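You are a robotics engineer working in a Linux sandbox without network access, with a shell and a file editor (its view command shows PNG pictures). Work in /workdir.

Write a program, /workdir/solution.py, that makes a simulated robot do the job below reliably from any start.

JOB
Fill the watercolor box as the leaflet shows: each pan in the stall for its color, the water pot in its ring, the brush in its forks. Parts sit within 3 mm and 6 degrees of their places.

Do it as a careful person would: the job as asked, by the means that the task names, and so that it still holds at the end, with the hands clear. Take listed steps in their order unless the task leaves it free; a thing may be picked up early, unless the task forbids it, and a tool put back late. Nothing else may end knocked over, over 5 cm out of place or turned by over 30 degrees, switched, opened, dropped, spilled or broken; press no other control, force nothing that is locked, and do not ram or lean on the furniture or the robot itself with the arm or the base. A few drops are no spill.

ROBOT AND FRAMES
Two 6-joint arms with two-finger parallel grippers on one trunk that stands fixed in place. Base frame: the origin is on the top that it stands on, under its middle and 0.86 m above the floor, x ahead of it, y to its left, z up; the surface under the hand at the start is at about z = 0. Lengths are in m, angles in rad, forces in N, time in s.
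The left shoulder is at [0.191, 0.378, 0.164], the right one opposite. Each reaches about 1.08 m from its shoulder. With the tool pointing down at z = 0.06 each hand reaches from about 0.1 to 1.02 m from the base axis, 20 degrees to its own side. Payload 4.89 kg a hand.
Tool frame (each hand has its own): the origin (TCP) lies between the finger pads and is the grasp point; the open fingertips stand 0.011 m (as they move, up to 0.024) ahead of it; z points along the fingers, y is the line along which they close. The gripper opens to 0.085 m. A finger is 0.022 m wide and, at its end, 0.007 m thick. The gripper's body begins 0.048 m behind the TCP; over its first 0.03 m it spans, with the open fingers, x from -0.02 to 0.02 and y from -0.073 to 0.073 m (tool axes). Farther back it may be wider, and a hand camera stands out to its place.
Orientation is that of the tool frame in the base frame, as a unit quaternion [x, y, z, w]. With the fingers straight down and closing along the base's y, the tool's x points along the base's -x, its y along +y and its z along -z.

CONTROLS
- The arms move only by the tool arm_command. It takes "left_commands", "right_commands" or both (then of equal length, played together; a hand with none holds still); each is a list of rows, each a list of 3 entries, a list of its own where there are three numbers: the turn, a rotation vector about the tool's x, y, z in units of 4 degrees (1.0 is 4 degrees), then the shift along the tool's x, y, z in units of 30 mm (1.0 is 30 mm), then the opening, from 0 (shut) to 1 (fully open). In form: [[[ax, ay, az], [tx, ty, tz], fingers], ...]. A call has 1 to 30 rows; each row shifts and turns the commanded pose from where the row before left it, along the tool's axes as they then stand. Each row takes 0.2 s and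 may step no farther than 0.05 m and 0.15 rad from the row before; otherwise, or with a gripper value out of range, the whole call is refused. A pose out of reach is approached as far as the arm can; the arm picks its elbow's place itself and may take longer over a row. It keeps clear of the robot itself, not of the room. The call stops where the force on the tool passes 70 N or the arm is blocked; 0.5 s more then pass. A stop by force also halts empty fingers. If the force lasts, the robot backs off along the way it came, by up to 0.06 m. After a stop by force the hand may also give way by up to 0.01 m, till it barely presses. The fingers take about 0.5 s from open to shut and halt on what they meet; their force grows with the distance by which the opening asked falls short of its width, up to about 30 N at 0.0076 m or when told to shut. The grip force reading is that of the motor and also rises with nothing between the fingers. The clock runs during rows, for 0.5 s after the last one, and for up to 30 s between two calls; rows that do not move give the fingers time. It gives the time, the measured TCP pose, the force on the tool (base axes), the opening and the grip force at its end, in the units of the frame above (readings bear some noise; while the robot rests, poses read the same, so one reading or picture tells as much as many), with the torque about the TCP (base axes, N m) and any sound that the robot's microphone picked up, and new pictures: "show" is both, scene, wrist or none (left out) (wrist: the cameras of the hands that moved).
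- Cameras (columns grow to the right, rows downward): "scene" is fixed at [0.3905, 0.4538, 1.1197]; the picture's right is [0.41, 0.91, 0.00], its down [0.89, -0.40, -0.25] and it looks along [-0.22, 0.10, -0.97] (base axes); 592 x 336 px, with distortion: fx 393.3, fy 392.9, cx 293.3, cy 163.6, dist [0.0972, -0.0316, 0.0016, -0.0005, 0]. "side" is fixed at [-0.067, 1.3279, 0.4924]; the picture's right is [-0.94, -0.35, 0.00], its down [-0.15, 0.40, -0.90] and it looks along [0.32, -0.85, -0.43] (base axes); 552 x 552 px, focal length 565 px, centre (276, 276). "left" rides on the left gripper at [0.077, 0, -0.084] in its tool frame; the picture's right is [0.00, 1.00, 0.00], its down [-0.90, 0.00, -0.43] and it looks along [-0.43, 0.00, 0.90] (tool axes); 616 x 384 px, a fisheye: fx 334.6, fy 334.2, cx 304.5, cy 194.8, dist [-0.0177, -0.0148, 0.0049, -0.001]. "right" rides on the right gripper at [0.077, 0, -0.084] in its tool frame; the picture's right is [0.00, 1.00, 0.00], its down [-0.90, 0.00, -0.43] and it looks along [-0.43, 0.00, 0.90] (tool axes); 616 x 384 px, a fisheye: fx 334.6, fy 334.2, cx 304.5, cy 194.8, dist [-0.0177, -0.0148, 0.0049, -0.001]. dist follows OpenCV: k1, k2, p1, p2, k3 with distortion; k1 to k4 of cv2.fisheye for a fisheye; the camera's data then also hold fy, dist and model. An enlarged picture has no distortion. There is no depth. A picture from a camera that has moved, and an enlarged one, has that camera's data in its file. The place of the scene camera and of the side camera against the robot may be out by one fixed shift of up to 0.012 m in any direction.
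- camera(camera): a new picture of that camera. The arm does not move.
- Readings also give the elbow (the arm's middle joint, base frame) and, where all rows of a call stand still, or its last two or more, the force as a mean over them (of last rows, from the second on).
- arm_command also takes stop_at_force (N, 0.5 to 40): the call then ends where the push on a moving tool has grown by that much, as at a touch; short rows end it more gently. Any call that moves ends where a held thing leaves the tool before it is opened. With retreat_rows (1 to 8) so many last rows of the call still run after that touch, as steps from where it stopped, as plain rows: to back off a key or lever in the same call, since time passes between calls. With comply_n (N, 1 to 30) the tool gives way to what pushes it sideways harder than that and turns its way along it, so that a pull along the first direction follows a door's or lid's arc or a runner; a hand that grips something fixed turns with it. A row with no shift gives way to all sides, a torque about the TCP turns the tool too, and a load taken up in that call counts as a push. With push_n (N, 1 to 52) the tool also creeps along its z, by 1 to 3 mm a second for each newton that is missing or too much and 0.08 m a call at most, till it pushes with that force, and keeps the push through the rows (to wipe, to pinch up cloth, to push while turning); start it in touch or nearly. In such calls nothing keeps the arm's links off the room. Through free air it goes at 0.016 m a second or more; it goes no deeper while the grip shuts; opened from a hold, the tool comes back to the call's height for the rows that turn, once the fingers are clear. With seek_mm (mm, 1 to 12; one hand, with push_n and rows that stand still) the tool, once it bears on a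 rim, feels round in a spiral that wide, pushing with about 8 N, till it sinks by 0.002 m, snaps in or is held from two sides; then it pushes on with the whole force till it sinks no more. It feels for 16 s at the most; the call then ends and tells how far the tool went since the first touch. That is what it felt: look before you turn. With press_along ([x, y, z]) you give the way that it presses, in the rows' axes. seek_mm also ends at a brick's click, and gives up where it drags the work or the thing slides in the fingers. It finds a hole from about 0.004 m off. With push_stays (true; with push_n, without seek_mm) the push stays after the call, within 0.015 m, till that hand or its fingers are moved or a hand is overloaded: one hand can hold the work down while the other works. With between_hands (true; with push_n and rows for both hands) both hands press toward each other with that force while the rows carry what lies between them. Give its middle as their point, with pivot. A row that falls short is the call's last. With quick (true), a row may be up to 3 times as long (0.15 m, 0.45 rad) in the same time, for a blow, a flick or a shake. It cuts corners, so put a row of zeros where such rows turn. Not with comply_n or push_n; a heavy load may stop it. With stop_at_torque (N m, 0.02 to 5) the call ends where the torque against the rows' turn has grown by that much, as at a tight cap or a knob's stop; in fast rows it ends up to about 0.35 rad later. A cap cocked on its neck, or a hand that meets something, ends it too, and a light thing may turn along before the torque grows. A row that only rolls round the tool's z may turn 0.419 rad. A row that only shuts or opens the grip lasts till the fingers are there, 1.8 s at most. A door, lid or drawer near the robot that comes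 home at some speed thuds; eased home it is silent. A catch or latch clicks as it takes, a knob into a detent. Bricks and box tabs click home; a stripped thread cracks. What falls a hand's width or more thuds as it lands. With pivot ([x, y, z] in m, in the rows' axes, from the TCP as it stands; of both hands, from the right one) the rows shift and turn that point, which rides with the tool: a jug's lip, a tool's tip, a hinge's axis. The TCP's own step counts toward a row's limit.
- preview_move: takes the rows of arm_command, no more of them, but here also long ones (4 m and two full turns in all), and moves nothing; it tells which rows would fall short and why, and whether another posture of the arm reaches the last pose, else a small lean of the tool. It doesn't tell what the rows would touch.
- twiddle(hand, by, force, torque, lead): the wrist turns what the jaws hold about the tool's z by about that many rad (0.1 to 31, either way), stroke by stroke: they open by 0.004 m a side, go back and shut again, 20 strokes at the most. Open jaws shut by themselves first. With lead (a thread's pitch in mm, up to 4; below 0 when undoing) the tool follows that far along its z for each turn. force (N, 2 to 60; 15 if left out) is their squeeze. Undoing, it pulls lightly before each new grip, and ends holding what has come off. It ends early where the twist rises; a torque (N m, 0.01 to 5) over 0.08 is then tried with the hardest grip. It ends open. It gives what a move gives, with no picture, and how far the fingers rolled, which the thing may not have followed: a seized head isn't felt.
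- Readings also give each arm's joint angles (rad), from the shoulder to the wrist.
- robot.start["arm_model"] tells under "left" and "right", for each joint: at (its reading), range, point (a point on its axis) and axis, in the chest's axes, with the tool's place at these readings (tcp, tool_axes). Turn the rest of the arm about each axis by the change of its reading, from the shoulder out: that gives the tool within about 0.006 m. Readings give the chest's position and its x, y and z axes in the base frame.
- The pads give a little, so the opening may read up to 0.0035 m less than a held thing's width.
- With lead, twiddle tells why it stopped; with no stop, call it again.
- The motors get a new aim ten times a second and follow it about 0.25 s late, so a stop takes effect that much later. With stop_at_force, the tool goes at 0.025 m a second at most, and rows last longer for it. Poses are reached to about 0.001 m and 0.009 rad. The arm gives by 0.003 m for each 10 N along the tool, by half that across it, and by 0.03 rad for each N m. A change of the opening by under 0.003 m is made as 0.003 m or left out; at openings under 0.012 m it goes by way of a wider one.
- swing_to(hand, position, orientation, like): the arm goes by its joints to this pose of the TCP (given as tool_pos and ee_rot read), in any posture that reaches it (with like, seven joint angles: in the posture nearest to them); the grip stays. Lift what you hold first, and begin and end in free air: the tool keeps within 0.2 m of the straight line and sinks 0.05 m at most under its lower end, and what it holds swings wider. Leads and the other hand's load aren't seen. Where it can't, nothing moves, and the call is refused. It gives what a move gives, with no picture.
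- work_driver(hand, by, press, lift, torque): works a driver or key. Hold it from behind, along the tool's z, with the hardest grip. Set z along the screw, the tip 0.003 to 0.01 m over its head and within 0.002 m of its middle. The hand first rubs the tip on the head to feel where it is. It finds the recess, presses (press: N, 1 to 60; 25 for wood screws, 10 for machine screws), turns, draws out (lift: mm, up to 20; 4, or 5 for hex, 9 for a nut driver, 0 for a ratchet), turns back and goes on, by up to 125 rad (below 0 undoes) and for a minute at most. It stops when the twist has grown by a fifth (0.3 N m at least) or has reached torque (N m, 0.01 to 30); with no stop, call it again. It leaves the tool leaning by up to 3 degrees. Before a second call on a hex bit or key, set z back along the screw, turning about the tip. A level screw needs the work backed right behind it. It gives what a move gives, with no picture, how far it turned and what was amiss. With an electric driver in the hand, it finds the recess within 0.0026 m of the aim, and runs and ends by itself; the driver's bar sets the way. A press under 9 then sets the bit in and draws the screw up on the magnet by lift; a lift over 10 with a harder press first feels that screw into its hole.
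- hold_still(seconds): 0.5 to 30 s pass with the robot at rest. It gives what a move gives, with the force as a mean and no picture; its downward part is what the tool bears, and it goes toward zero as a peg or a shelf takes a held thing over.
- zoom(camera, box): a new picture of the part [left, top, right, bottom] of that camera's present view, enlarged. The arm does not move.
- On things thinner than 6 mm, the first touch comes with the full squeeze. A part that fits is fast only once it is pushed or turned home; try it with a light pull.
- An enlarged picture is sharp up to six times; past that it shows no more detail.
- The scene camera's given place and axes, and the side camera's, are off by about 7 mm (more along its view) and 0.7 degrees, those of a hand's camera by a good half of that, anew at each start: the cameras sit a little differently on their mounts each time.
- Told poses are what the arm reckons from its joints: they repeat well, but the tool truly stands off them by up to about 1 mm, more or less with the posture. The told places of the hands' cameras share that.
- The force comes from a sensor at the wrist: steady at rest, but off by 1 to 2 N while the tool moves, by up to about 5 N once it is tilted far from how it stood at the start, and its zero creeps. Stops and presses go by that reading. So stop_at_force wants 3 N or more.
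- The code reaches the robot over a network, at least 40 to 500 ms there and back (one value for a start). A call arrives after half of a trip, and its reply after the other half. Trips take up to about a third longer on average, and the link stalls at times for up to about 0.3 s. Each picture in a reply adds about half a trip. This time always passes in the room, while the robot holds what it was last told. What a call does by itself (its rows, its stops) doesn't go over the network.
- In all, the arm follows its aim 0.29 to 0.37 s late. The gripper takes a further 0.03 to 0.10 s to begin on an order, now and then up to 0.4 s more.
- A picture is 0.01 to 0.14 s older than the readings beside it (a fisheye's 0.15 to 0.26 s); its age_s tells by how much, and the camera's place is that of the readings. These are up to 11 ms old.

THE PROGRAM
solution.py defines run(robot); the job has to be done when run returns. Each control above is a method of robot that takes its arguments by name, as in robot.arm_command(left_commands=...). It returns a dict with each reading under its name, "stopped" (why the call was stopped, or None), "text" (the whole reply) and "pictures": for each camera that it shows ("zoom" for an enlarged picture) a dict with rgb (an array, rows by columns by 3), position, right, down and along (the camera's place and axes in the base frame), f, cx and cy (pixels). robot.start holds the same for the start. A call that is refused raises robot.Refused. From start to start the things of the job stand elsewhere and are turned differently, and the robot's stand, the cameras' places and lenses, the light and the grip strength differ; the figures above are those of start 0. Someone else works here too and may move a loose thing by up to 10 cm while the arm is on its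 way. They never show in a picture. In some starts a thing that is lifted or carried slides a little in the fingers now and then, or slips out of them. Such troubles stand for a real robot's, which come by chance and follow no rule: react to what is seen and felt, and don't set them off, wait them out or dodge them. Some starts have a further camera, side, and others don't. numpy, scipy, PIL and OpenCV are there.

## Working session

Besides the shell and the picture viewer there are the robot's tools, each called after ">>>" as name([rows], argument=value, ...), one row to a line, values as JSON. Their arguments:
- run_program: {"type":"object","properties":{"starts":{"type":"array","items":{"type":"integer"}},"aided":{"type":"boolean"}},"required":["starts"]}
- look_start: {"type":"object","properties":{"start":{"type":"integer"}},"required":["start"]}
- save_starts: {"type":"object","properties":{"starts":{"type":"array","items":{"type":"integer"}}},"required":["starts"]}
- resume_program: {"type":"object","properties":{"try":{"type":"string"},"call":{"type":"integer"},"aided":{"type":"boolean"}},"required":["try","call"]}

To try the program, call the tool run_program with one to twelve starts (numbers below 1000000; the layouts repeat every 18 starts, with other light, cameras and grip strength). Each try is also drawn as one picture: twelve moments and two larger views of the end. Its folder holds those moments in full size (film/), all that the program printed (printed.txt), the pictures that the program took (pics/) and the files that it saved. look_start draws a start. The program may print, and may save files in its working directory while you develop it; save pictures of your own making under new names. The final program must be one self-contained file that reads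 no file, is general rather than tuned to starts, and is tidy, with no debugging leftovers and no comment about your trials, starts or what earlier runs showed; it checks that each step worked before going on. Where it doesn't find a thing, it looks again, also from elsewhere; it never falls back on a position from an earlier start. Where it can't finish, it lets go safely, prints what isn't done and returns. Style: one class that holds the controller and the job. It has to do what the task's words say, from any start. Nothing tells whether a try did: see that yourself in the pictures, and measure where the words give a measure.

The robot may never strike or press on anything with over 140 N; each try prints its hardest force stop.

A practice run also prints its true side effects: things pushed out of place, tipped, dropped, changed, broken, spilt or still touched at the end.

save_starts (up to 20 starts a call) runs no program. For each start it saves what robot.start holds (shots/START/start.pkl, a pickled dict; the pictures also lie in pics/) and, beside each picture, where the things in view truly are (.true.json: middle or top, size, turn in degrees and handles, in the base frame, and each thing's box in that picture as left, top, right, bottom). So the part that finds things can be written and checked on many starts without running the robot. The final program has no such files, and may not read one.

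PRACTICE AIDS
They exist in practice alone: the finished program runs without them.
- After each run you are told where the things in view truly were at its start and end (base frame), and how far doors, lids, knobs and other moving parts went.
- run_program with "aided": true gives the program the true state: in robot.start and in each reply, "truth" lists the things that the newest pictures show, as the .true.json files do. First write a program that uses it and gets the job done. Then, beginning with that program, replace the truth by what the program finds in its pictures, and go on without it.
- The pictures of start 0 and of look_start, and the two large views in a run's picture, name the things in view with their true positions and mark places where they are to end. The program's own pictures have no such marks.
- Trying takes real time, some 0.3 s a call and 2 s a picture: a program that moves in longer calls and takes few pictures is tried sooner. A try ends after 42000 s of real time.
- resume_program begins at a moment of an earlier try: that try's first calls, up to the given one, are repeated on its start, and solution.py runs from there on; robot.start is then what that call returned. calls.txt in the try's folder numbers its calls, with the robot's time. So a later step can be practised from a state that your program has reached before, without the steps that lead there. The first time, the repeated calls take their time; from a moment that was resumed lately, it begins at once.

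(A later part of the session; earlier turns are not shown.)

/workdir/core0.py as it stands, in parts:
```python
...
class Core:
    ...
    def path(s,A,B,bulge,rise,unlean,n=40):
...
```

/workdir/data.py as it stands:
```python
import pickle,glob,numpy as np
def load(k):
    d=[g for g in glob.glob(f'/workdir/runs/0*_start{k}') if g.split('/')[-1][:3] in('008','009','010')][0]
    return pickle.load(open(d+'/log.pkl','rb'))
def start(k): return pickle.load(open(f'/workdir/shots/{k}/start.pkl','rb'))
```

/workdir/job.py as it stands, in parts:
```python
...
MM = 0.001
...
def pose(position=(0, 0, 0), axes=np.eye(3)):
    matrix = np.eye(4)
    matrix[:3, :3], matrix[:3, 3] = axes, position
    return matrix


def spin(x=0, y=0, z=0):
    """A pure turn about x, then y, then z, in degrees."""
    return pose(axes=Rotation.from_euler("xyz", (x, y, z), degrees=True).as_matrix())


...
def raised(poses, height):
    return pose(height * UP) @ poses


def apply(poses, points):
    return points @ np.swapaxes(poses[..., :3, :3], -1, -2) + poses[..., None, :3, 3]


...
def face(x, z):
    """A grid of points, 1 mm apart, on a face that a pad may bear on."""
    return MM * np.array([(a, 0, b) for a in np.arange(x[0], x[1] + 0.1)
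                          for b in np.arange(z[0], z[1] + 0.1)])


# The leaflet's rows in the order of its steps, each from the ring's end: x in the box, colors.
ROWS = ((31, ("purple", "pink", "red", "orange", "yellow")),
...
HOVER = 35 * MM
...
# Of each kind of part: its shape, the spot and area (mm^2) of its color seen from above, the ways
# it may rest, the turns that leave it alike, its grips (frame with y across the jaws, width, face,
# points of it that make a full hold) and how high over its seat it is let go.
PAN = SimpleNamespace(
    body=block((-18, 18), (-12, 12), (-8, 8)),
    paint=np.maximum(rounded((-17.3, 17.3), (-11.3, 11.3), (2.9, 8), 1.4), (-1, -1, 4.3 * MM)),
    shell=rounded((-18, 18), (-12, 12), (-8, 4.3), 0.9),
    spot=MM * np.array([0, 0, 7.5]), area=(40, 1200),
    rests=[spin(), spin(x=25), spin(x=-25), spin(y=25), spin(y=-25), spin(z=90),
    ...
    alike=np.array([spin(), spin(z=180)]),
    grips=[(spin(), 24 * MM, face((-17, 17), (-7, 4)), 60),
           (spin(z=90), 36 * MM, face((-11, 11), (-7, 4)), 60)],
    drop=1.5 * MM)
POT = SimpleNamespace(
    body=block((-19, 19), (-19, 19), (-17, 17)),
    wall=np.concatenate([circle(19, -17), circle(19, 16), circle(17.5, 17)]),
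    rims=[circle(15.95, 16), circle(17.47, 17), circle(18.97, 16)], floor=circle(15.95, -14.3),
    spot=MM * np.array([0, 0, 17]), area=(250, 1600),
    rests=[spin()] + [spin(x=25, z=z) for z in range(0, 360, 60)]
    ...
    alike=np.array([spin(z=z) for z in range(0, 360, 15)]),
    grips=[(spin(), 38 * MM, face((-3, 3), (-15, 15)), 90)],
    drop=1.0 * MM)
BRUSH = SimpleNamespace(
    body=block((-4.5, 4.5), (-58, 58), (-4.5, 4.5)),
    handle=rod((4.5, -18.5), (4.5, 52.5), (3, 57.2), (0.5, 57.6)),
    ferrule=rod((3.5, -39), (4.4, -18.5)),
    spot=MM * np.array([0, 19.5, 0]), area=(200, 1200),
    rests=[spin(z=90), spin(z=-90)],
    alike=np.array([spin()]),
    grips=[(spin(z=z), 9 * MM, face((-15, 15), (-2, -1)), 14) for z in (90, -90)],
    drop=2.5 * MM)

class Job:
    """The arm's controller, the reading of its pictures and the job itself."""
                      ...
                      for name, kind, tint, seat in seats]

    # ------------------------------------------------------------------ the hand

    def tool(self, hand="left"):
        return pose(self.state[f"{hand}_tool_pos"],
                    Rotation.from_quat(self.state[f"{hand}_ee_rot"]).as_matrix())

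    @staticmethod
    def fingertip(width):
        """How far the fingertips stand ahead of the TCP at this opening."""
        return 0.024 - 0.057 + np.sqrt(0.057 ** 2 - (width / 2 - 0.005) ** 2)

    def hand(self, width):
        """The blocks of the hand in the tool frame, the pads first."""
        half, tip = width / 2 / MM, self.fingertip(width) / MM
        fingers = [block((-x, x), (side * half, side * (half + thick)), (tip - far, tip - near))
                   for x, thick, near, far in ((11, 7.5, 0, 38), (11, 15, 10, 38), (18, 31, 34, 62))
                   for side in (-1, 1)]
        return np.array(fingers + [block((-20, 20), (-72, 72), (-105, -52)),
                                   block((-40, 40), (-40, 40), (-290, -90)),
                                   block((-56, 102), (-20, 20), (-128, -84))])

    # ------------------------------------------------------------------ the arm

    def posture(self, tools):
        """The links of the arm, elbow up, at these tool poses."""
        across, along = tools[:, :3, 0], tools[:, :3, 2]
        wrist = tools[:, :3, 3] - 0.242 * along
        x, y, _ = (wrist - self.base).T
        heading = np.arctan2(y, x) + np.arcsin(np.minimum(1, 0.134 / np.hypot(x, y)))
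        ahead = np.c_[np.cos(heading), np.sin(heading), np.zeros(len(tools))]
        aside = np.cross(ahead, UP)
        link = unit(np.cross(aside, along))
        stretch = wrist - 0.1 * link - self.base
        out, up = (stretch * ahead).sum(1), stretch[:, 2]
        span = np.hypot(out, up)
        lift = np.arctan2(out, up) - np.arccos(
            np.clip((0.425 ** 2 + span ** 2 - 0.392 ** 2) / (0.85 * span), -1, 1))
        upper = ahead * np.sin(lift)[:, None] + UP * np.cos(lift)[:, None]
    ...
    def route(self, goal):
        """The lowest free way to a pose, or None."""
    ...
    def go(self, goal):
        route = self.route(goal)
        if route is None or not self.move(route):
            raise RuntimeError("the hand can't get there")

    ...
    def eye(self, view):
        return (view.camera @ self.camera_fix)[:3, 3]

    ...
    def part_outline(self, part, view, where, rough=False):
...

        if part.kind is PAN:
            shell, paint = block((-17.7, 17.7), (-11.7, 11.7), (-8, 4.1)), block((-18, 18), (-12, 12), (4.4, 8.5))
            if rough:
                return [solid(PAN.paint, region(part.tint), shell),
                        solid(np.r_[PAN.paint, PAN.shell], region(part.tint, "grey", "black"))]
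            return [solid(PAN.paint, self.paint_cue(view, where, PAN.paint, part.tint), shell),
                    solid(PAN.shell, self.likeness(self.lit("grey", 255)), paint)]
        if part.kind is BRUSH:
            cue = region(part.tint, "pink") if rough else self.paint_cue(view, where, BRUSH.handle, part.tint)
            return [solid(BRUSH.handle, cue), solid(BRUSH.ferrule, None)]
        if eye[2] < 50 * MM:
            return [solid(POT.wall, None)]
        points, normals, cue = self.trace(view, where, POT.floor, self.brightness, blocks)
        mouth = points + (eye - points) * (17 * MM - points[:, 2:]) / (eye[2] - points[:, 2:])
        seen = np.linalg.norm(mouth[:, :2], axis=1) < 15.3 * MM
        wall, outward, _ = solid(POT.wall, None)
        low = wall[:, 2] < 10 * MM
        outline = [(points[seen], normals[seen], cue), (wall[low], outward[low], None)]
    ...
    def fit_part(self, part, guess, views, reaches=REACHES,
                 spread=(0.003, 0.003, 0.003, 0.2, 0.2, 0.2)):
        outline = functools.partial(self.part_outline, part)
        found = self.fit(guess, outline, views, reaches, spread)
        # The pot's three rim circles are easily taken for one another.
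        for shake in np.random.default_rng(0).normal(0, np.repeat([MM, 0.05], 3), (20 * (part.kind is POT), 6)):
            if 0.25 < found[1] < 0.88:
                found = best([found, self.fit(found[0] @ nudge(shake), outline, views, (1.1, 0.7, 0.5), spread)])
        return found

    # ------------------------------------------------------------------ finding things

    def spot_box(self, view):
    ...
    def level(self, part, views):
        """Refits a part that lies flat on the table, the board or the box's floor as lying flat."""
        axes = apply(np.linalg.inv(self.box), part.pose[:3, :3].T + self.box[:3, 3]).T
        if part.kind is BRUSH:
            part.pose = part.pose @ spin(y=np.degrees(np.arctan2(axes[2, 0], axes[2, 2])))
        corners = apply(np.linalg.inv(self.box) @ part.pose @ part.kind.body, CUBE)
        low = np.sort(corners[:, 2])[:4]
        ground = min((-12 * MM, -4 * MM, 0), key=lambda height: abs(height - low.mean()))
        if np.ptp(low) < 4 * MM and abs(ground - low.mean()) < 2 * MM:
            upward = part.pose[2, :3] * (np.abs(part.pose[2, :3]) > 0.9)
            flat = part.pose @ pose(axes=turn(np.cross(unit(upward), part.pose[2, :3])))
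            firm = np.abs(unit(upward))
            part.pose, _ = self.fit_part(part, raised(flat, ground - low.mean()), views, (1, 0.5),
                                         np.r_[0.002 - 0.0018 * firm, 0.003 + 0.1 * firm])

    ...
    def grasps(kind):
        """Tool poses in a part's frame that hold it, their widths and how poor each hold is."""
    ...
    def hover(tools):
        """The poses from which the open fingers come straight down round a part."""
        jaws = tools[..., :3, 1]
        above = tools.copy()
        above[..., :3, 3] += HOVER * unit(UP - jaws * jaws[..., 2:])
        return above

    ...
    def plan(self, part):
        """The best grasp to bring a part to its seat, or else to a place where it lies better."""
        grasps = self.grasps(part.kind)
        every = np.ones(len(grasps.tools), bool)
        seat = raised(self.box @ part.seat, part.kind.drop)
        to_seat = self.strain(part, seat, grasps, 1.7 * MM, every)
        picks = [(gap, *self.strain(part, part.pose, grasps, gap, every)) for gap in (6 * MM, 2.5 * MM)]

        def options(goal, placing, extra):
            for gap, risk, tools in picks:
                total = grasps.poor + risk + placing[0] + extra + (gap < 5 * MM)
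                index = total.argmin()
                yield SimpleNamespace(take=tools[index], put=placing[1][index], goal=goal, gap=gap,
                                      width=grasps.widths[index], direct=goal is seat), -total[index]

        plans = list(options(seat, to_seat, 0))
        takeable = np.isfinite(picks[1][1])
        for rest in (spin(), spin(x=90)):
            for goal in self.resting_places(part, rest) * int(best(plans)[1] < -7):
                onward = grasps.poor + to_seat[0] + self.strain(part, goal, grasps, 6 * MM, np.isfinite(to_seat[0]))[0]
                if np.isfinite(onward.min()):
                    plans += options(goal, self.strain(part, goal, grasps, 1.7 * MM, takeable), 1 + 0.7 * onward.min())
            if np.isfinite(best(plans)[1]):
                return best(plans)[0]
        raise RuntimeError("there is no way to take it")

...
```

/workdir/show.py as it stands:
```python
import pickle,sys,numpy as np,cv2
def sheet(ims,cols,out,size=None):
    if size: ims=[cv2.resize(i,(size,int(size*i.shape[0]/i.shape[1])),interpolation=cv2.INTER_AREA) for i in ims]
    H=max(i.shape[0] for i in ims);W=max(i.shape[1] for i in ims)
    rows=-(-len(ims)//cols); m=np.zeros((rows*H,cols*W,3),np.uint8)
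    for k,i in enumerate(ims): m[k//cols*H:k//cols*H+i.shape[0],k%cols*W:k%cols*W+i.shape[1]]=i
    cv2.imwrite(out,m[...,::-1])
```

```bash
cd /workdir && python - <<'EOF'
s=open('job.py').read()
s=s.replace('''        axes = apply(np.linalg.inv(self.box), part.pose[:3, :3].T + self.box[:3, 3]).T
        if part.kind is BRUSH:
            part.pose = part.pose @ spin(y=np.degrees(np.arctan2(axes[2, 0], axes[2, 2])))
''','''        if part.kind is BRUSH:
            part.pose = part.pose @ spin(y=np.degrees(np.arctan2(part.pose[2, 0], part.pose[2, 2])))
''')
s=s.replace('''width=grasps.widths[index], direct=goal is seat), -total[index]''','''width=grasps.widths[index], direct=goal is seat, dbg=(grasps.poor[index],risk[index],placing[0][index],extra)), -total[index]''')
open('job.py','w').write(s)
EOF
cat > p1.py <<'EOF'
from dev import *
import sys
R=pickle.load(open('viz/Ra.pkl','rb'))+pickle.load(open('viz/Rb.pkl','rb'))
def yl(T):
    z=T[:3,2];return np.degrees(np.arctan2(-T[0,1],T[1,1])),np.degrees(np.arcsin(T[2,0]))
def layout(k):
    J=Job(SimpleNamespace(start=start(k)));J.box=pose((.23065,.52,.012))
    J.fit_part=lambda p,g,*a:(g,1)
    for p in J.parts:
        r=[x for x in R if x[0]==k and x[1]==p.name]
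        if r: p.pose=r[0][4]; J.level(p,[])
    return J
def at(J,T,w): J.state=dict(J.state,left_tool_pos=T[:3,3],left_ee_rot=Rotation.from_matrix(T[:3,:3]).as_quat(),left_opening=w)
if __name__=='__main__':
  for k in map(int,sys.argv[2:]):
    J=layout(k);n=0;t0=time.time();worst=0
    for p in J.parts:
        if p.pose is None: continue
        for i in range(4):
            t=time.time()
            try: pl=J.plan(p)
            except RuntimeError as e: print(k,p.name,e,p.pose[:3,3]);break
            at(J,J.hover(pl.take),pl.width);J.held=SimpleNamespace(part=p,pose=np.linalg.inv(pl.take)@p.pose)
            r=J.route(raised(pl.put,HOVER));J.held=None
            tot=sum(pl.dbg);n+=1
            if sys.argv[1]=='v' or r is None or tot>7 or not pl.direct: print(k,p.name[:6],(p.pose[:3,3]*1000).round(),'direct' if pl.direct else 'STAGE',pl.width,pl.gap,np.array(pl.dbg),np.round(yl(pl.take)),np.round(yl(pl.put)),'NOROUTE' if r is None else round(r[:,2,3].max()-r[0,2,3],2),'%.1fs'%(time.time()-t))
            p.pose=pl.goal;at(J,raised(pl.put,HOVER),pl.width)
            if pl.direct: p.done=True;p.pose=J.box@p.seat;break
    print(k,'moves',n,'%.0fs'%(time.time()-t0))
EOF
OMP_NUM_THREADS=1 python p1.py v 0 14
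```

```text
0 purple [329. 799.  16.] direct 0.024 0.006 [0.01 0.27 0.37 0.  ] [-13.  10.] [-0. 10.] 0.01 1.7s
0 orange [353. 667.  16.] direct 0.024 0.006 [0.01 0.24 0.23 0.  ] [ 7. 10.] [-0. 10.] 0.01 1.4s
0 pink p [145. 761.   8.] direct 0.036000000000000004 0.006 [0.15 0.3  0.32 0.  ] [-3. 12.] [90. 20.] 0.01 1.3s
0 red pa [270. 220.  16.] direct 0.036000000000000004 0.006 [0.06 0.36 0.17 0.  ] [-75.  15.] [90. 15.] 0.01 1.2s
0 yellow [254. 667.  16.] direct 0.036000000000000004 0.006 [0.2  0.47 0.22 0.  ] [-50.   5.] [90.  5.] 0.01 1.2s
0 black  [291. 345.  16.] direct 0.024 0.006 [0.06 0.38 0.82 0.  ] [-59.  25.] [-0. 25.] 0.01 1.1s
0 teal p [224. 802.  16.] direct 0.024 0.006 [0.06 0.31 0.23 0.  ] [74. 15.] [-0. 15.] 0.02 1.3s
0 brown  [149. 833.  12.] direct 0.036000000000000004 0.006 [0.4  1.06 1.47 0.  ] [-101.   32.] [90. 40.] 0.01 1.5s
0 green  [177. 222.  16.] direct 0.036000000000000004 0.006 [0.34 0.4  0.63 0.  ] [19. 35.] [90. 35.] 0.01 1.1s
0 blue p [233. 312.  16.] direct 0.036000000000000004 0.006 [0.99 0.53 0.54 0.  ] [23. 45.] [90. 45.] 0.01 0.8s
0 water  [267. 728.  25.] STAGE 0.038 0.006 [0.   1.54 0.65 2.54] [106. -40.] [90. 50.] 0.0 13.2s
0 water  [281. 720.  27.] direct 0.038 0.006 [0.01 1.22 0.96 0.  ] [ 90. -29.] [90. 60.] 0.0 3.4s
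0 brush [356. 308.  12.] direct 0.009000000000000001 0.006 [0.41 0.61 4.59 0.  ] [-90.  -5.] [-90.  -5.] 0.02 0.4s
0 moves 13 30s
14 purple [297. 771.  16.] direct 0.024 0.006 [0.18 0.78 0.45 0.  ] [151.  15.] [-0. 15.] 0.01 1.6s
14 orange [293. 727.  16.] direct 0.024 0.006 [0.06 0.26 0.2  0.  ] [ 1. 15.] [-0. 15.] 0.01 1.4s
14 pink p [135. 719.  12.] direct 0.036000000000000004 0.006 [0.66 1.36 1.02 0.  ] [  1. -30.] [90. 60.] 0.01 1.4s
14 red pa [264. 249.  16.] direct 0.036000000000000004 0.006 [0.06 0.3  0.19 0.  ] [44. 15.] [90. 15.] 0.01 1.3s
14 yellow [396. 351.  16.] direct 0.036000000000000004 0.006 [0.33 6.08 0.27 0.  ] [-88.   0.] [90. -0.] 0.05 1.8s
14 black  [406. 276.  13.] direct 0.024 0.006 [0.71 3.21 0.86 0.  ] [-139.   40.] [-0. 55.] 0.03 1.5s
14 teal p [389. 799.  16.] direct 0.024 0.006 [0.06 0.52 0.27 0.  ] [-163.   15.] [-0. 15.] 0.01 1.8s
14 brown  [357. 661.  16.] direct 0.036000000000000004 0.006 [0.36 0.66 1.05 0.  ] [108.  45.] [90. 45.] 0.01 1.3s
14 green  [229. 308.  16.] direct 0.036000000000000004 0.006 [0.34 0.36 0.63 0.  ] [27. 35.] [90. 35.] 0.01 1.0s
14 blue p [364. 218.  16.] direct 0.036000000000000004 0.0025 [0.24 0.5  0.22 0.  ] [8. 5.] [90.  5.] 0.01 1.4s
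14 water  [156. 847.  21.] direct 0.038 0.006 [0.   0.5  0.24 0.  ] [-119.   12.] [30. 25.] 0.01 12.4s
14 brush [356. 309.  12.] direct 0.009000000000000001 0.006 [0.41 0.58 4.51 0.  ] [-90.  -5.] [-90.  -5.] 0.02 0.3s
14 moves 12 27s
```

```bash
cd /workdir && python - <<'EOF'
from dev import *
R=pickle.load(open('viz/Ra.pkl','rb'))+pickle.load(open('viz/Rb.pkl','rb'))
for r in sorted(R,key=lambda r:r[0]):
    if r[1]=='brush': print(r[0],'brush',r[4][:3,3]*1000,r[4][:3,1],r[2][[0,3]])
for r in sorted(R,key=lambda r:r[0]):
    if r[1]!='brush' and (r[4][2,2]<.5 or r[1]=='water pot'): print(r[0],r[1],r[4][2,2].round(2),r[3][2,2].round(2),r[2][:6])
EOF
```

```text
0 brush [356.36 308.23  12.65] [-0.    1.    0.02] [0.7  0.82]
1 brush [354.7  309.64  12.26] [ 0.  1. -0.] [0.75 0.9 ]
2 brush [354.64 309.7   11.5 ] [-0.  1. -0.] [0.79 0.82]
3 brush [355.46 308.18  11.94] [-0.  1. -0.] [0.65 0.9 ]
4 brush [354.28 308.71  12.52] [-0.    1.    0.01] [0.82 0.88]
5 brush [355.75 309.23  12.64] [0.   1.   0.01] [0.67 0.87]
6 brush [357.01 308.55  12.68] [-0.    1.    0.01] [0.74 0.89]
7 brush [355.98 309.9   12.2 ] [-0.    1.    0.01] [0.73 0.92]
8 brush [355.54 309.02  13.11] [-0.01  1.    0.02] [0.84 0.89]
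9 brush [355.04 308.63  12.48] [-0.  1.  0.] [0.73 0.88]
10 brush [355.48 308.2   14.39] [-0.    1.    0.03] [0.74 0.89]
11 brush [354.81 308.66  12.25] [ 0.  1. -0.] [0.75 0.94]
12 brush [356.32 309.35  10.92] [0.01 1.   0.06] [0.56 0.65]
13 brush [355.31 309.43  10.81] [ 0.    1.   -0.02] [0.68 0.9 ]
14 brush [355.52 309.23  12.69] [-0.    1.    0.02] [0.75 0.9 ]
15 brush [355.93 307.21  10.26] [0.   1.   0.05] [0.6  0.72]
16 brush [355.23 309.44  12.84] [-0.  1.  0.] [0.66 0.87]
17 brush [355.6  309.93  14.51] [-0.    1.    0.04] [0.73 0.68]
0 water pot -1.0 -0.98 [ 0.79  3.   10.39  0.78  1.    4.27]
1 water pot 1.0 1.0 [0.79 2.82 0.43 0.94 0.76 0.82]
2 water pot -1.0 -1.0 [0.7  1.76 2.35 0.98 0.86 0.15]
3 water pot 1.0 1.0 [0.57 1.55 1.05 0.88 1.23 0.48]
4 black pan -1.0 -0.98 [ 0.94  1.57 10.15  0.71  2.44  3.17]
4 water pot 1.0 1.0 [0.64 1.88 2.76 0.62 3.21 5.15]
5 black pan -1.0 -1.0 [0.91 2.38 3.61 0.71 1.87 1.41]
5 water pot 1.0 1.0 [0.75 1.5  0.29 0.98 0.67 0.21]
6 water pot 0.9 0.89 [0.68 4.12 1.01 0.9  0.87 0.04]
7 water pot -0.99 -0.99 [0.64 1.75 5.91 0.73 4.62 6.97]
8 water pot 1.0 1.0 [0.72 1.48 0.16 0.59 2.   3.4 ]
9 water pot 1.0 1.0 [0.67 4.75 4.11 0.98 1.1  0.12]
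10 water pot 1.0 1.0 [0.7  3.37 5.19 0.67 2.24 3.46]
11 water pot 1.0 1.0 [0.61 1.43 0.21 0.94 0.87 0.05]
12 water pot 1.0 1.0 [0.67 2.61 3.35 0.81 1.25 0.27]
13 water pot -1.0 -0.99 [0.85 3.99 6.18 0.88 1.62 0.64]
14 pink pan 0.01 -0.03 [0.75 2.11 1.93 0.98 1.03 0.5 ]
14 water pot 0.96 0.95 [0.77 3.6  2.19 0.91 1.05 0.04]
15 pink pan -0.0 0.02 [0.9  7.55 1.11 0.99 0.91 0.04]
15 water pot 1.0 1.0 [0.61 1.77 0.49 0.95 1.16 0.46]
16 water pot 1.0 1.0 [0.65 1.42 0.48 0.94 0.73 0.21]
17 water pot -0.99 -0.98 [0.65 8.4  3.35 0.64 7.48 7.84]
```

```bash
cd /workdir && df -h . | tail -1; ls runs/010_start17/pics | head -5; du -sh runs/010_start17/pics; head -5 runs/010_start17/calls.txt; cat runs/010_start17/pics/*zoom.json | head -c 700; python - <<'EOF'
s=open('job.py').read()
import re
a=s.index('    @staticmethod\n    def fingertip'); b=s.index('    def hand(self, width)')
s=s[:a]+s[b:]
s=s.replace("self.fingertip(","fingertip(")
a=s.index('    @staticmethod\n    def grasps'); b=s.index('    @staticmethod\n    def hover')
s=s[:a]+s[b:]
s=s.replace('''# The leaflet's rows''','''def fingertip(width):
    """How far the fingertips stand ahead of the TCP at this opening."""
    return 0.024 - 0.057 + np.sqrt(0.057 ** 2 - (width / 2 - 0.005) ** 2)


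def holds(*grips):
    """Tool poses in a part's frame that hold it, their widths and how poor each hold is.

    A grip is a frame with y across the jaws, the width, the face that the pads bear on, and how
    many of its points make a full hold.
    """
    turns = np.array([spin(y=angle) for angle in range(0, 360, 5)])
    found = []
    for frame, width, points, enough in grips:
        tip = fingertip(width)
        shifts = np.array([pose((MM * aside, 0, MM * deep - tip))
                           for aside in range(-12, 13, 3) for deep in np.arange(-12, 9, 1.25)])
        tools = (turns[:, None] @ shifts).reshape(-1, 4, 4)
        x, _, z = apply(np.linalg.inv(tools), points).T
        covered = (np.abs(x) < 10.5 * MM) & (z < tip - 0.5 * MM)
        share = covered.sum(0) / enough
        aside = points[:, 0] @ covered / np.maximum(covered.sum(0), 1)
        poor = 4 * np.maximum(0, 1 - share) ** 2 + 0.5 * (aside / (6 * MM)) ** 2
        usable = (share > 0.3) & (poor < 3)
        found.append((frame @ tools[usable], np.full(usable.sum(), width), poor[usable]))
    tools, widths, poor = map(np.concatenate, zip(*found))
    return SimpleNamespace(tools=tools, widths=widths, poor=poor)


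# The leaflet's rows''')
s=s.replace('''    grips=[(spin(), 24 * MM, face((-17, 17), (-7, 4)), 60),
           (spin(z=90), 36 * MM, face((-11, 11), (-7, 4)), 60)],''','''    grasps=holds((spin(), 24 * MM, face((-17, 17), (-7, 4)), 60),
                 (spin(z=90), 36 * MM, face((-11, 11), (-7, 4)), 60)),''')
s=s.replace("grips=[(spin(), 38 * MM, face((-3, 3), (-15, 15)), 90)],","grasps=holds((spin(), 38 * MM, face((-3, 3), (-15, 15)), 90)),")
s=s.replace("grips=[(spin(z=z), 9 * MM, face((-15, 15), (-2, -1)), 14) for z in (90, -90)],\n    drop=2.5 * MM)","grasps=holds(*[(spin(z=z), 9 * MM, face((-15, 15), (-2, -1)), 14) for z in (90, -90)]),\n    drop=3.5 * MM)")
s=s.replace("grasps = self.grasps(part.kind)","grasps = part.kind.grasps")
s=s.replace('''# it may rest, the turns that leave it alike, its grips (frame with y across the jaws, width, face,
# points of it that make a full hold) and how high over its seat it is let go.''','''# it may rest, the turns that leave it alike, its grasps and how high over its seat it is let go.''')
s=s.replace('''(1.1, 0.7, 0.5), spread)])
        return found
''','''(1.1, 0.7, 0.5), spread)])
        # With its top out of sight a part shows fewer edges, and these are met more easily.
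        overturned = found[0][2, 2] < {id(POT): 0.5, id(PAN): -0.5, id(BRUSH): -1}[id(part.kind)]
        return found[0], found[1] * (0.65 if overturned else 1)
''')
open('job.py','w').write(s)
EOF
cat > devrun.py <<'EOF'
"""dev wrapper: logs what Job does"""
import sys,pickle,time,traceback
sys.path.insert(0,'/workdir')
import job
from job import *
np.set_printoptions(precision=2,suppress=True,linewidth=200)
def d6(A,B):
    "B relative to A: shift in base axes (mm), turn in base axes (deg)"
    return np.r_[(B[:3,3]-A[:3,3])*1000,np.degrees(Rotation.from_matrix(B[:3,:3]@A[:3,:3].T).as_rotvec())].round(1)
def yl(T): return np.round([np.degrees(np.arctan2(-T[0,1],T[1,1])),np.degrees(np.arccos(-T[2,2]))*np.sign(T[2,0])])
class Proxy:
    def __init__(s,r): s.r=r; s.start=r.start; s.n=0; s.Refused=r.Refused
    def __getattr__(s,k):
        f=getattr(s.r,k)
        def g(*a,**kw):
            s.n+=1; return f(*a,**kw)
        return g
class Dev(Job):
    depth=0
    def __init__(s,robot):
        s.log=[]; Job.__init__(s,Proxy(robot))
    def say(s,*a): print('[%d %.0fs]'%(s.robot.n,s.state['time_s']),*a)
    def view(s,p):
        v=Job.view(s,p); v.n=s.robot.n; return v
    def rec(s,tag,part,views,guess,res):
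        s.log.append(dict(tag=tag,n=s.robot.n,part=part and part.name,views=[{k:x for k,x in vars(v).items() if k not in('rgb','labels')} for v in views],guess=guess,res=res,box=s.box,fix=s.camera_fix,cast=s.cast,parts=[(p.pose,p.done) for p in s.parts]))
    def fit_part(s,part,guess,views,*a):
        r=Job.fit_part(s,part,guess,views,*a)
        if not s.depth:
            s.say('  fit',sys._getframe(1).f_code.co_name,[v.n for v in views],'%.2f'%r[1],(r[0][:3,3]*1000).round(1),d6(guess,r[0])); s.rec(sys._getframe(1).f_code.co_name,part,views,guess,r)
        return r
    def fit(s,guess,outline,views,*a):
        r=Job.fit(s,guess,outline,views,*a)
        if outline==s.box_outline and sys._getframe(1).f_code.co_name!='<genexpr>':
            s.say('  box',[v.n for v in views],'%.2f'%r[1],d6(guess,r[0])); s.rec('box',None,views,guess,r)
        return r
    def spot_box(s,v):
        r=Job.spot_box(s,v); s.say('spot',yl(s.tool()),'%.2f'%r[1],r[0][:3,3]*1000); s.rec('spot',None,[v],None,r); return r
    def find_box(s):
        Job.find_box(s); s.say('BOX',s.box[:3,3]*1000,d6(np.eye(4),s.box)[3:],'fix',d6(np.eye(4),s.camera_fix),s.cast)
    def detect(s,part,views):
        s.depth+=1; r=Job.detect(s,part,views); s.depth-=1
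        s.rec('detect',part,views,None,r)
        if r[1]>.35: s.say('  detect',part.name,[v.n for v in views],'%.2f'%r[1],(r[0][:3,3]*1000).round(),'up %.2f'%r[0][2,2])
        return r
    def plan(s,part):
        p=Job.plan(s,part); s.say('PLAN',part.name,'direct' if p.direct else 'STAGE',round(p.width*1000),p.gap*1000,np.array(p.dbg),yl(p.take),yl(p.put)); return p
    def seated(s,part):
        r=Job.seated(s,part); o=d6(s.box@part.seat,part.pose)
        if np.linalg.norm(o[:3])<30: s.say('SEATED' if r else 'NOT-SEATED',part.name,o[:3],'up',np.degrees(part.pose[2,:2]),'yaw',np.degrees(part.pose[1,0]).round(1))
        return r
    def move(s,poses,hand='left',**kw):
        ok=None
        try: ok=Job.move(s,poses,hand,**kw); return ok
        finally:
            if not ok or 'stop_at_force' in kw: s.say('  move' if ok else '  MOVE-SHORT',sys._getframe(1).f_code.co_name,d6(poses[-1],s.tool(hand)),'F',s.state['left_force'],'open',s.state['left_opening'],s.state['stopped'] or '')
    def grip(s,w):
        Job.grip(s,w); s.say('  grip %.1f -> %.1f'%(w*1000,s.state['left_opening']*1000),s.state['left_grasp_force'],s.state['left_force'])
def run(robot,only=None):
    J=Dev(robot); t=time.time()
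    try: J.run()
    except Exception: traceback.print_exc(file=sys.stdout)
    pickle.dump(J.log,open('log.pkl','wb'))
    print('END',[p.name for p in J.parts if not p.done],'%.0fs real'%(time.time()-t))
EOF
cat > solution.py <<'EOF'
import sys
sys.path.insert(0,'/workdir')
from devrun import run
EOF
time python -c "import solution"
```

```text
/dev/vda        252G  2.8G   79G   4% /
000_left.json
000_left.png
000_right.json
000_right.png
000_scene.json
17M	runs/010_start17/pics
1 2.4 s arm_command
2 4.3 s arm_command
3 4.4 s camera
4 4.6 s zoom
5 6.9 s arm_command
{"position": [0.2848, 0.801, 0.4055], "right": [0.0012, 1.0, 0.0031], "down": [0.9941, -0.0015, 0.1089], "along": [0.1089, 0.0029, -0.9941], "f": 718.1, "cx": 311.8, "cy": 411.5, "age_s": 0.181}{"position": [0.2847, 0.6214, 0.405], "right": [0.001, 1.0, -0.0029], "down": [0.9933, -0.0007, 0.1159], "along": [0.1158, -0.0031, -0.9933], "f": 713.7, "cx": 309.2, "cy": 417.5, "age_s": 0.186}{"position": [0.2853, 0.4204, 0.4052], "right": [-0.0069, 1.0, 0.0042], "down": [0.9935, 0.0064, 0.1136], "along": [0.1136, 0.0049, -0.9936], "f": 711.1, "cx": 309.2, "cy": 416.0, "age_s": 0.185}{"position": [0.2855, 0.2411, 0.4061], "right": [-0.0025, 1.0, -0.0057], "down": [0.994, 0.0031, 0.1091], "along": [
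real	0m1.590s
user	0m1.699s
sys	0m0.443s
```

>>> run_program(starts=[0])

```text
start 0: the program ran to its end; ended at 605 s after 278 calls; force stops 0; side effects: none; picture: runs/012_start0/film.png
truly, at the start (base frame, m): paint pan middle [0.253, 0.667, 0.016], turned 130.0 degrees; paint pan middle [0.352, 0.668, 0.016], turned 97.0 degrees; paint pan middle [0.269, 0.22, 0.016], turned -75.0 degrees; paint pan middle [0.144, 0.762, 0.008], turned -3.0 degrees; paint pan middle [0.328, 0.8, 0.016], turned 77.0 degrees; paint pan middle [0.233, 0.312, 0.016], turned 23.0 degrees; paint pan middle [0.223, 0.803, 0.016], turned 164.0 degrees; paint pan middle [0.177, 0.222, 0.016], turned -161.0 degrees; paint pan middle [0.148, 0.834, 0.013], turned -101.0 degrees; paint pan middle [0.291, 0.346, 0.016], turned -149.0 degrees; water pot middle [0.266, 0.73, 0.025], turned 52.0 degrees; pocket brush middle [0.356, 0.308, 0.013], turned -90.0 degrees; airbrush colour cup middle [0.38, 0.91, 0.016], turned 90.0 degrees; glass mulling slab middle [0.52, -0.05, 0.005], turned -90.0 degrees; airbrush colour cup middle [0.38, 0.97, 0.016], turned 90.0 degrees; ink bottle middle [0.767, 0.063, 0.321], turned -89.0 degrees
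truly, at the end (base frame, m): paint pan middle [0.263, 0.603, 0.02], turned -90.0 degrees; paint pan middle [0.263, 0.575, 0.02], turned 90.0 degrees; paint pan middle [0.262, 0.547, 0.02], turned 90.0 degrees; paint pan middle [0.263, 0.52, 0.02], turned 90.0 degrees; paint pan middle [0.262, 0.492, 0.02], turned -90.0 degrees; paint pan middle [0.201, 0.604, 0.02], turned 90.0 degrees; paint pan middle [0.201, 0.575, 0.02], turned 90.0 degrees; paint pan middle [0.201, 0.548, 0.02], turned -90.0 degrees; paint pan middle [0.2, 0.519, 0.02], turned 90.0 degrees; paint pan middle [0.201, 0.492, 0.02], turned -90.0 degrees; water pot middle [0.256, 0.445, 0.029], turned -7.0 degrees; pocket brush middle [0.231, 0.533, 0.028], turned -90.0 degrees; watercolor box middle [0.281, 0.52, 0.02], turned -90.0 degrees; watercolor parts board middle [0.28, 0.52, 0.006], turned -90.0 degrees; watercolor leaflet middle [0.535, 0.554, 0.133], turned -85.0 degrees; glass muller middle [0.33, -0.05, 0.05], turned 90.0 degrees
truly, parts that move: ultrasonic run key slides from 0 (shut) to 4 (open) mm: -0 at the start, -0 to -0 on the way, -0 at the end
25.2] [-0.1  0.1 -0.7 -2.8  1.   2.8]
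[240 529s]   fit level [238, 240] 0.87 [266.7 729.8  25.1] [-0.1  0.4  0.5 -0.1  0.  -0.4]
[240 529s] PLAN water pot direct 38 6.0 [0.   0.17 0.25 0.  ] [84. 20.] [30. 20.]
[242 540s]   fit pick [242] 0.62 [266.6 729.5  27. ] [-0.1 -0.3  1.9  1.5  0.4  4.4]
[244 546s]   move pick [ 0.   0.1  0.6 -0.  -0.2  0.2] F [-1.4, 0.4, 1.6] open 0.0499 
[245 548s]   grip 30.0 -> 37.2 23.5 [-1.6, 0.5, 1.5]
[248 553s]   fit place [248] 0.92 [258.2 444.5  61.4] [ 1.4  0.  -2.4 -1.2  1.   0. ]
[249 553s]   box [249] 0.99 [ 0.9 -0.1  0.1 -0.  -0.   0. ]
[250 556s]   move place [ 0.1 -0.3  0.1  0.2  0.4 -0. ] F [-0.3, -0.4, 0.9] open 0.0372 
[251 558s]   move place [ 0.3 -0.1  0.2  0.  -0.1  0. ] F [-0.8, -0.2, 0.9] open 0.0372 
[252 560s]   grip 41.4 -> 41.3 0.0 [-0.4, -0.1, 0.6]
[257 567s]   fit <genexpr> [255, 257] 0.84 [256.9 444.1  30.1] [ 0.2 -0.1  0.   0.2 -0.3  4.7]
[257 567s]   fit <genexpr> [255, 257] 0.86 [256.8 444.1  30.1] [ 0.1 -0.1  0.1  0.1 -0.1  5.3]
[257 567s]   fit level [255, 257] 0.77 [257.1 443.9  29.9] [ 0.2 -0.2  1.2 -0.7 -1.3  0.9]
[257 567s] SEATED water pot [ 1.7 -0.5  1.2] up [1.46 0.27] yaw -35.8
[261 575s]   fit <genexpr> [259, 261] 0.88 [356.4 308.1  12.5] [-0.2 -0.4  0.1  1.   5.3 -0.1]
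[261 575s]   fit <genexpr> [259, 261] 0.88 [356.4 308.1  12.5] [-0.2 -0.3  0.1  1.  -5.6 -0.1]
[261 575s]   fit level [259, 261] 0.87 [356.4 308.   12.3] [ 0.  -0.1  0.1  0.   0.  -0.1]
[261 575s] PLAN brush direct 9 6.0 [0.41 0.55 2.94 0.  ] [-90.  -5.] [-90.  -5.]
[263 579s]   fit pick [263] 0.75 [356.4 307.8  12.3] [-0.  -0.2 -0.   0.7  0.  -0. ]
[265 584s]   move pick [ 0.3 -0.6 -0.5  0.1  0.3 -0.2] F [0.4, 0.4, 0.1] open 0.0211 
[266 586s]   grip 1.0 -> 9.2 29.9 [0.2, -0.4, 0.2]
[269 591s]   fit place [269] 0.75 [232.6 531.6  65.4] [ 0.4 -1.  -0.9 -0.3  0.  -0.1]
[270 591s]   box [270] 0.89 [ 0.9 -0.4  0.2  0.  -0.  -0.1]
[271 594s]   move place [ 0.3 -0.4  0.6 -0.  -0.2  0.2] F [0.2, 0.2, 0.5] open 0.0089 
[272 597s]   move place [-0.3  0.3  0.4 -0.1 -0.1  0.2] F [-0.3, 0.0, 0.1] open 0.0089 
[273 598s]   grip 12.4 -> 12.0 0.0 [-0.2, -0.1, 0.0]
[277 604s]   MOVE-SHORT inspect [ -4.5  33.4  16.4 -18.9  -2.    1.5] F [1.3, 0.4, 0.5] open 0.012 
[278 604s]   fit <genexpr> [276, 278] 0.82 [231.7 532.5  27.4] [ -0.2   0.7  -4.8   3.4 -11.4  -0.2]
[278 604s]   fit <genexpr> [276, 278] 0.75 [231.4 532.2  32.1] [-0.5  0.4 -0.2 -1.1 -9.5 -0. ]
[278 604s] SEATED brush [ 0.4  0.6 -0.8] up [0.   3.27] yaw 0.2
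END [] 1053s real
```

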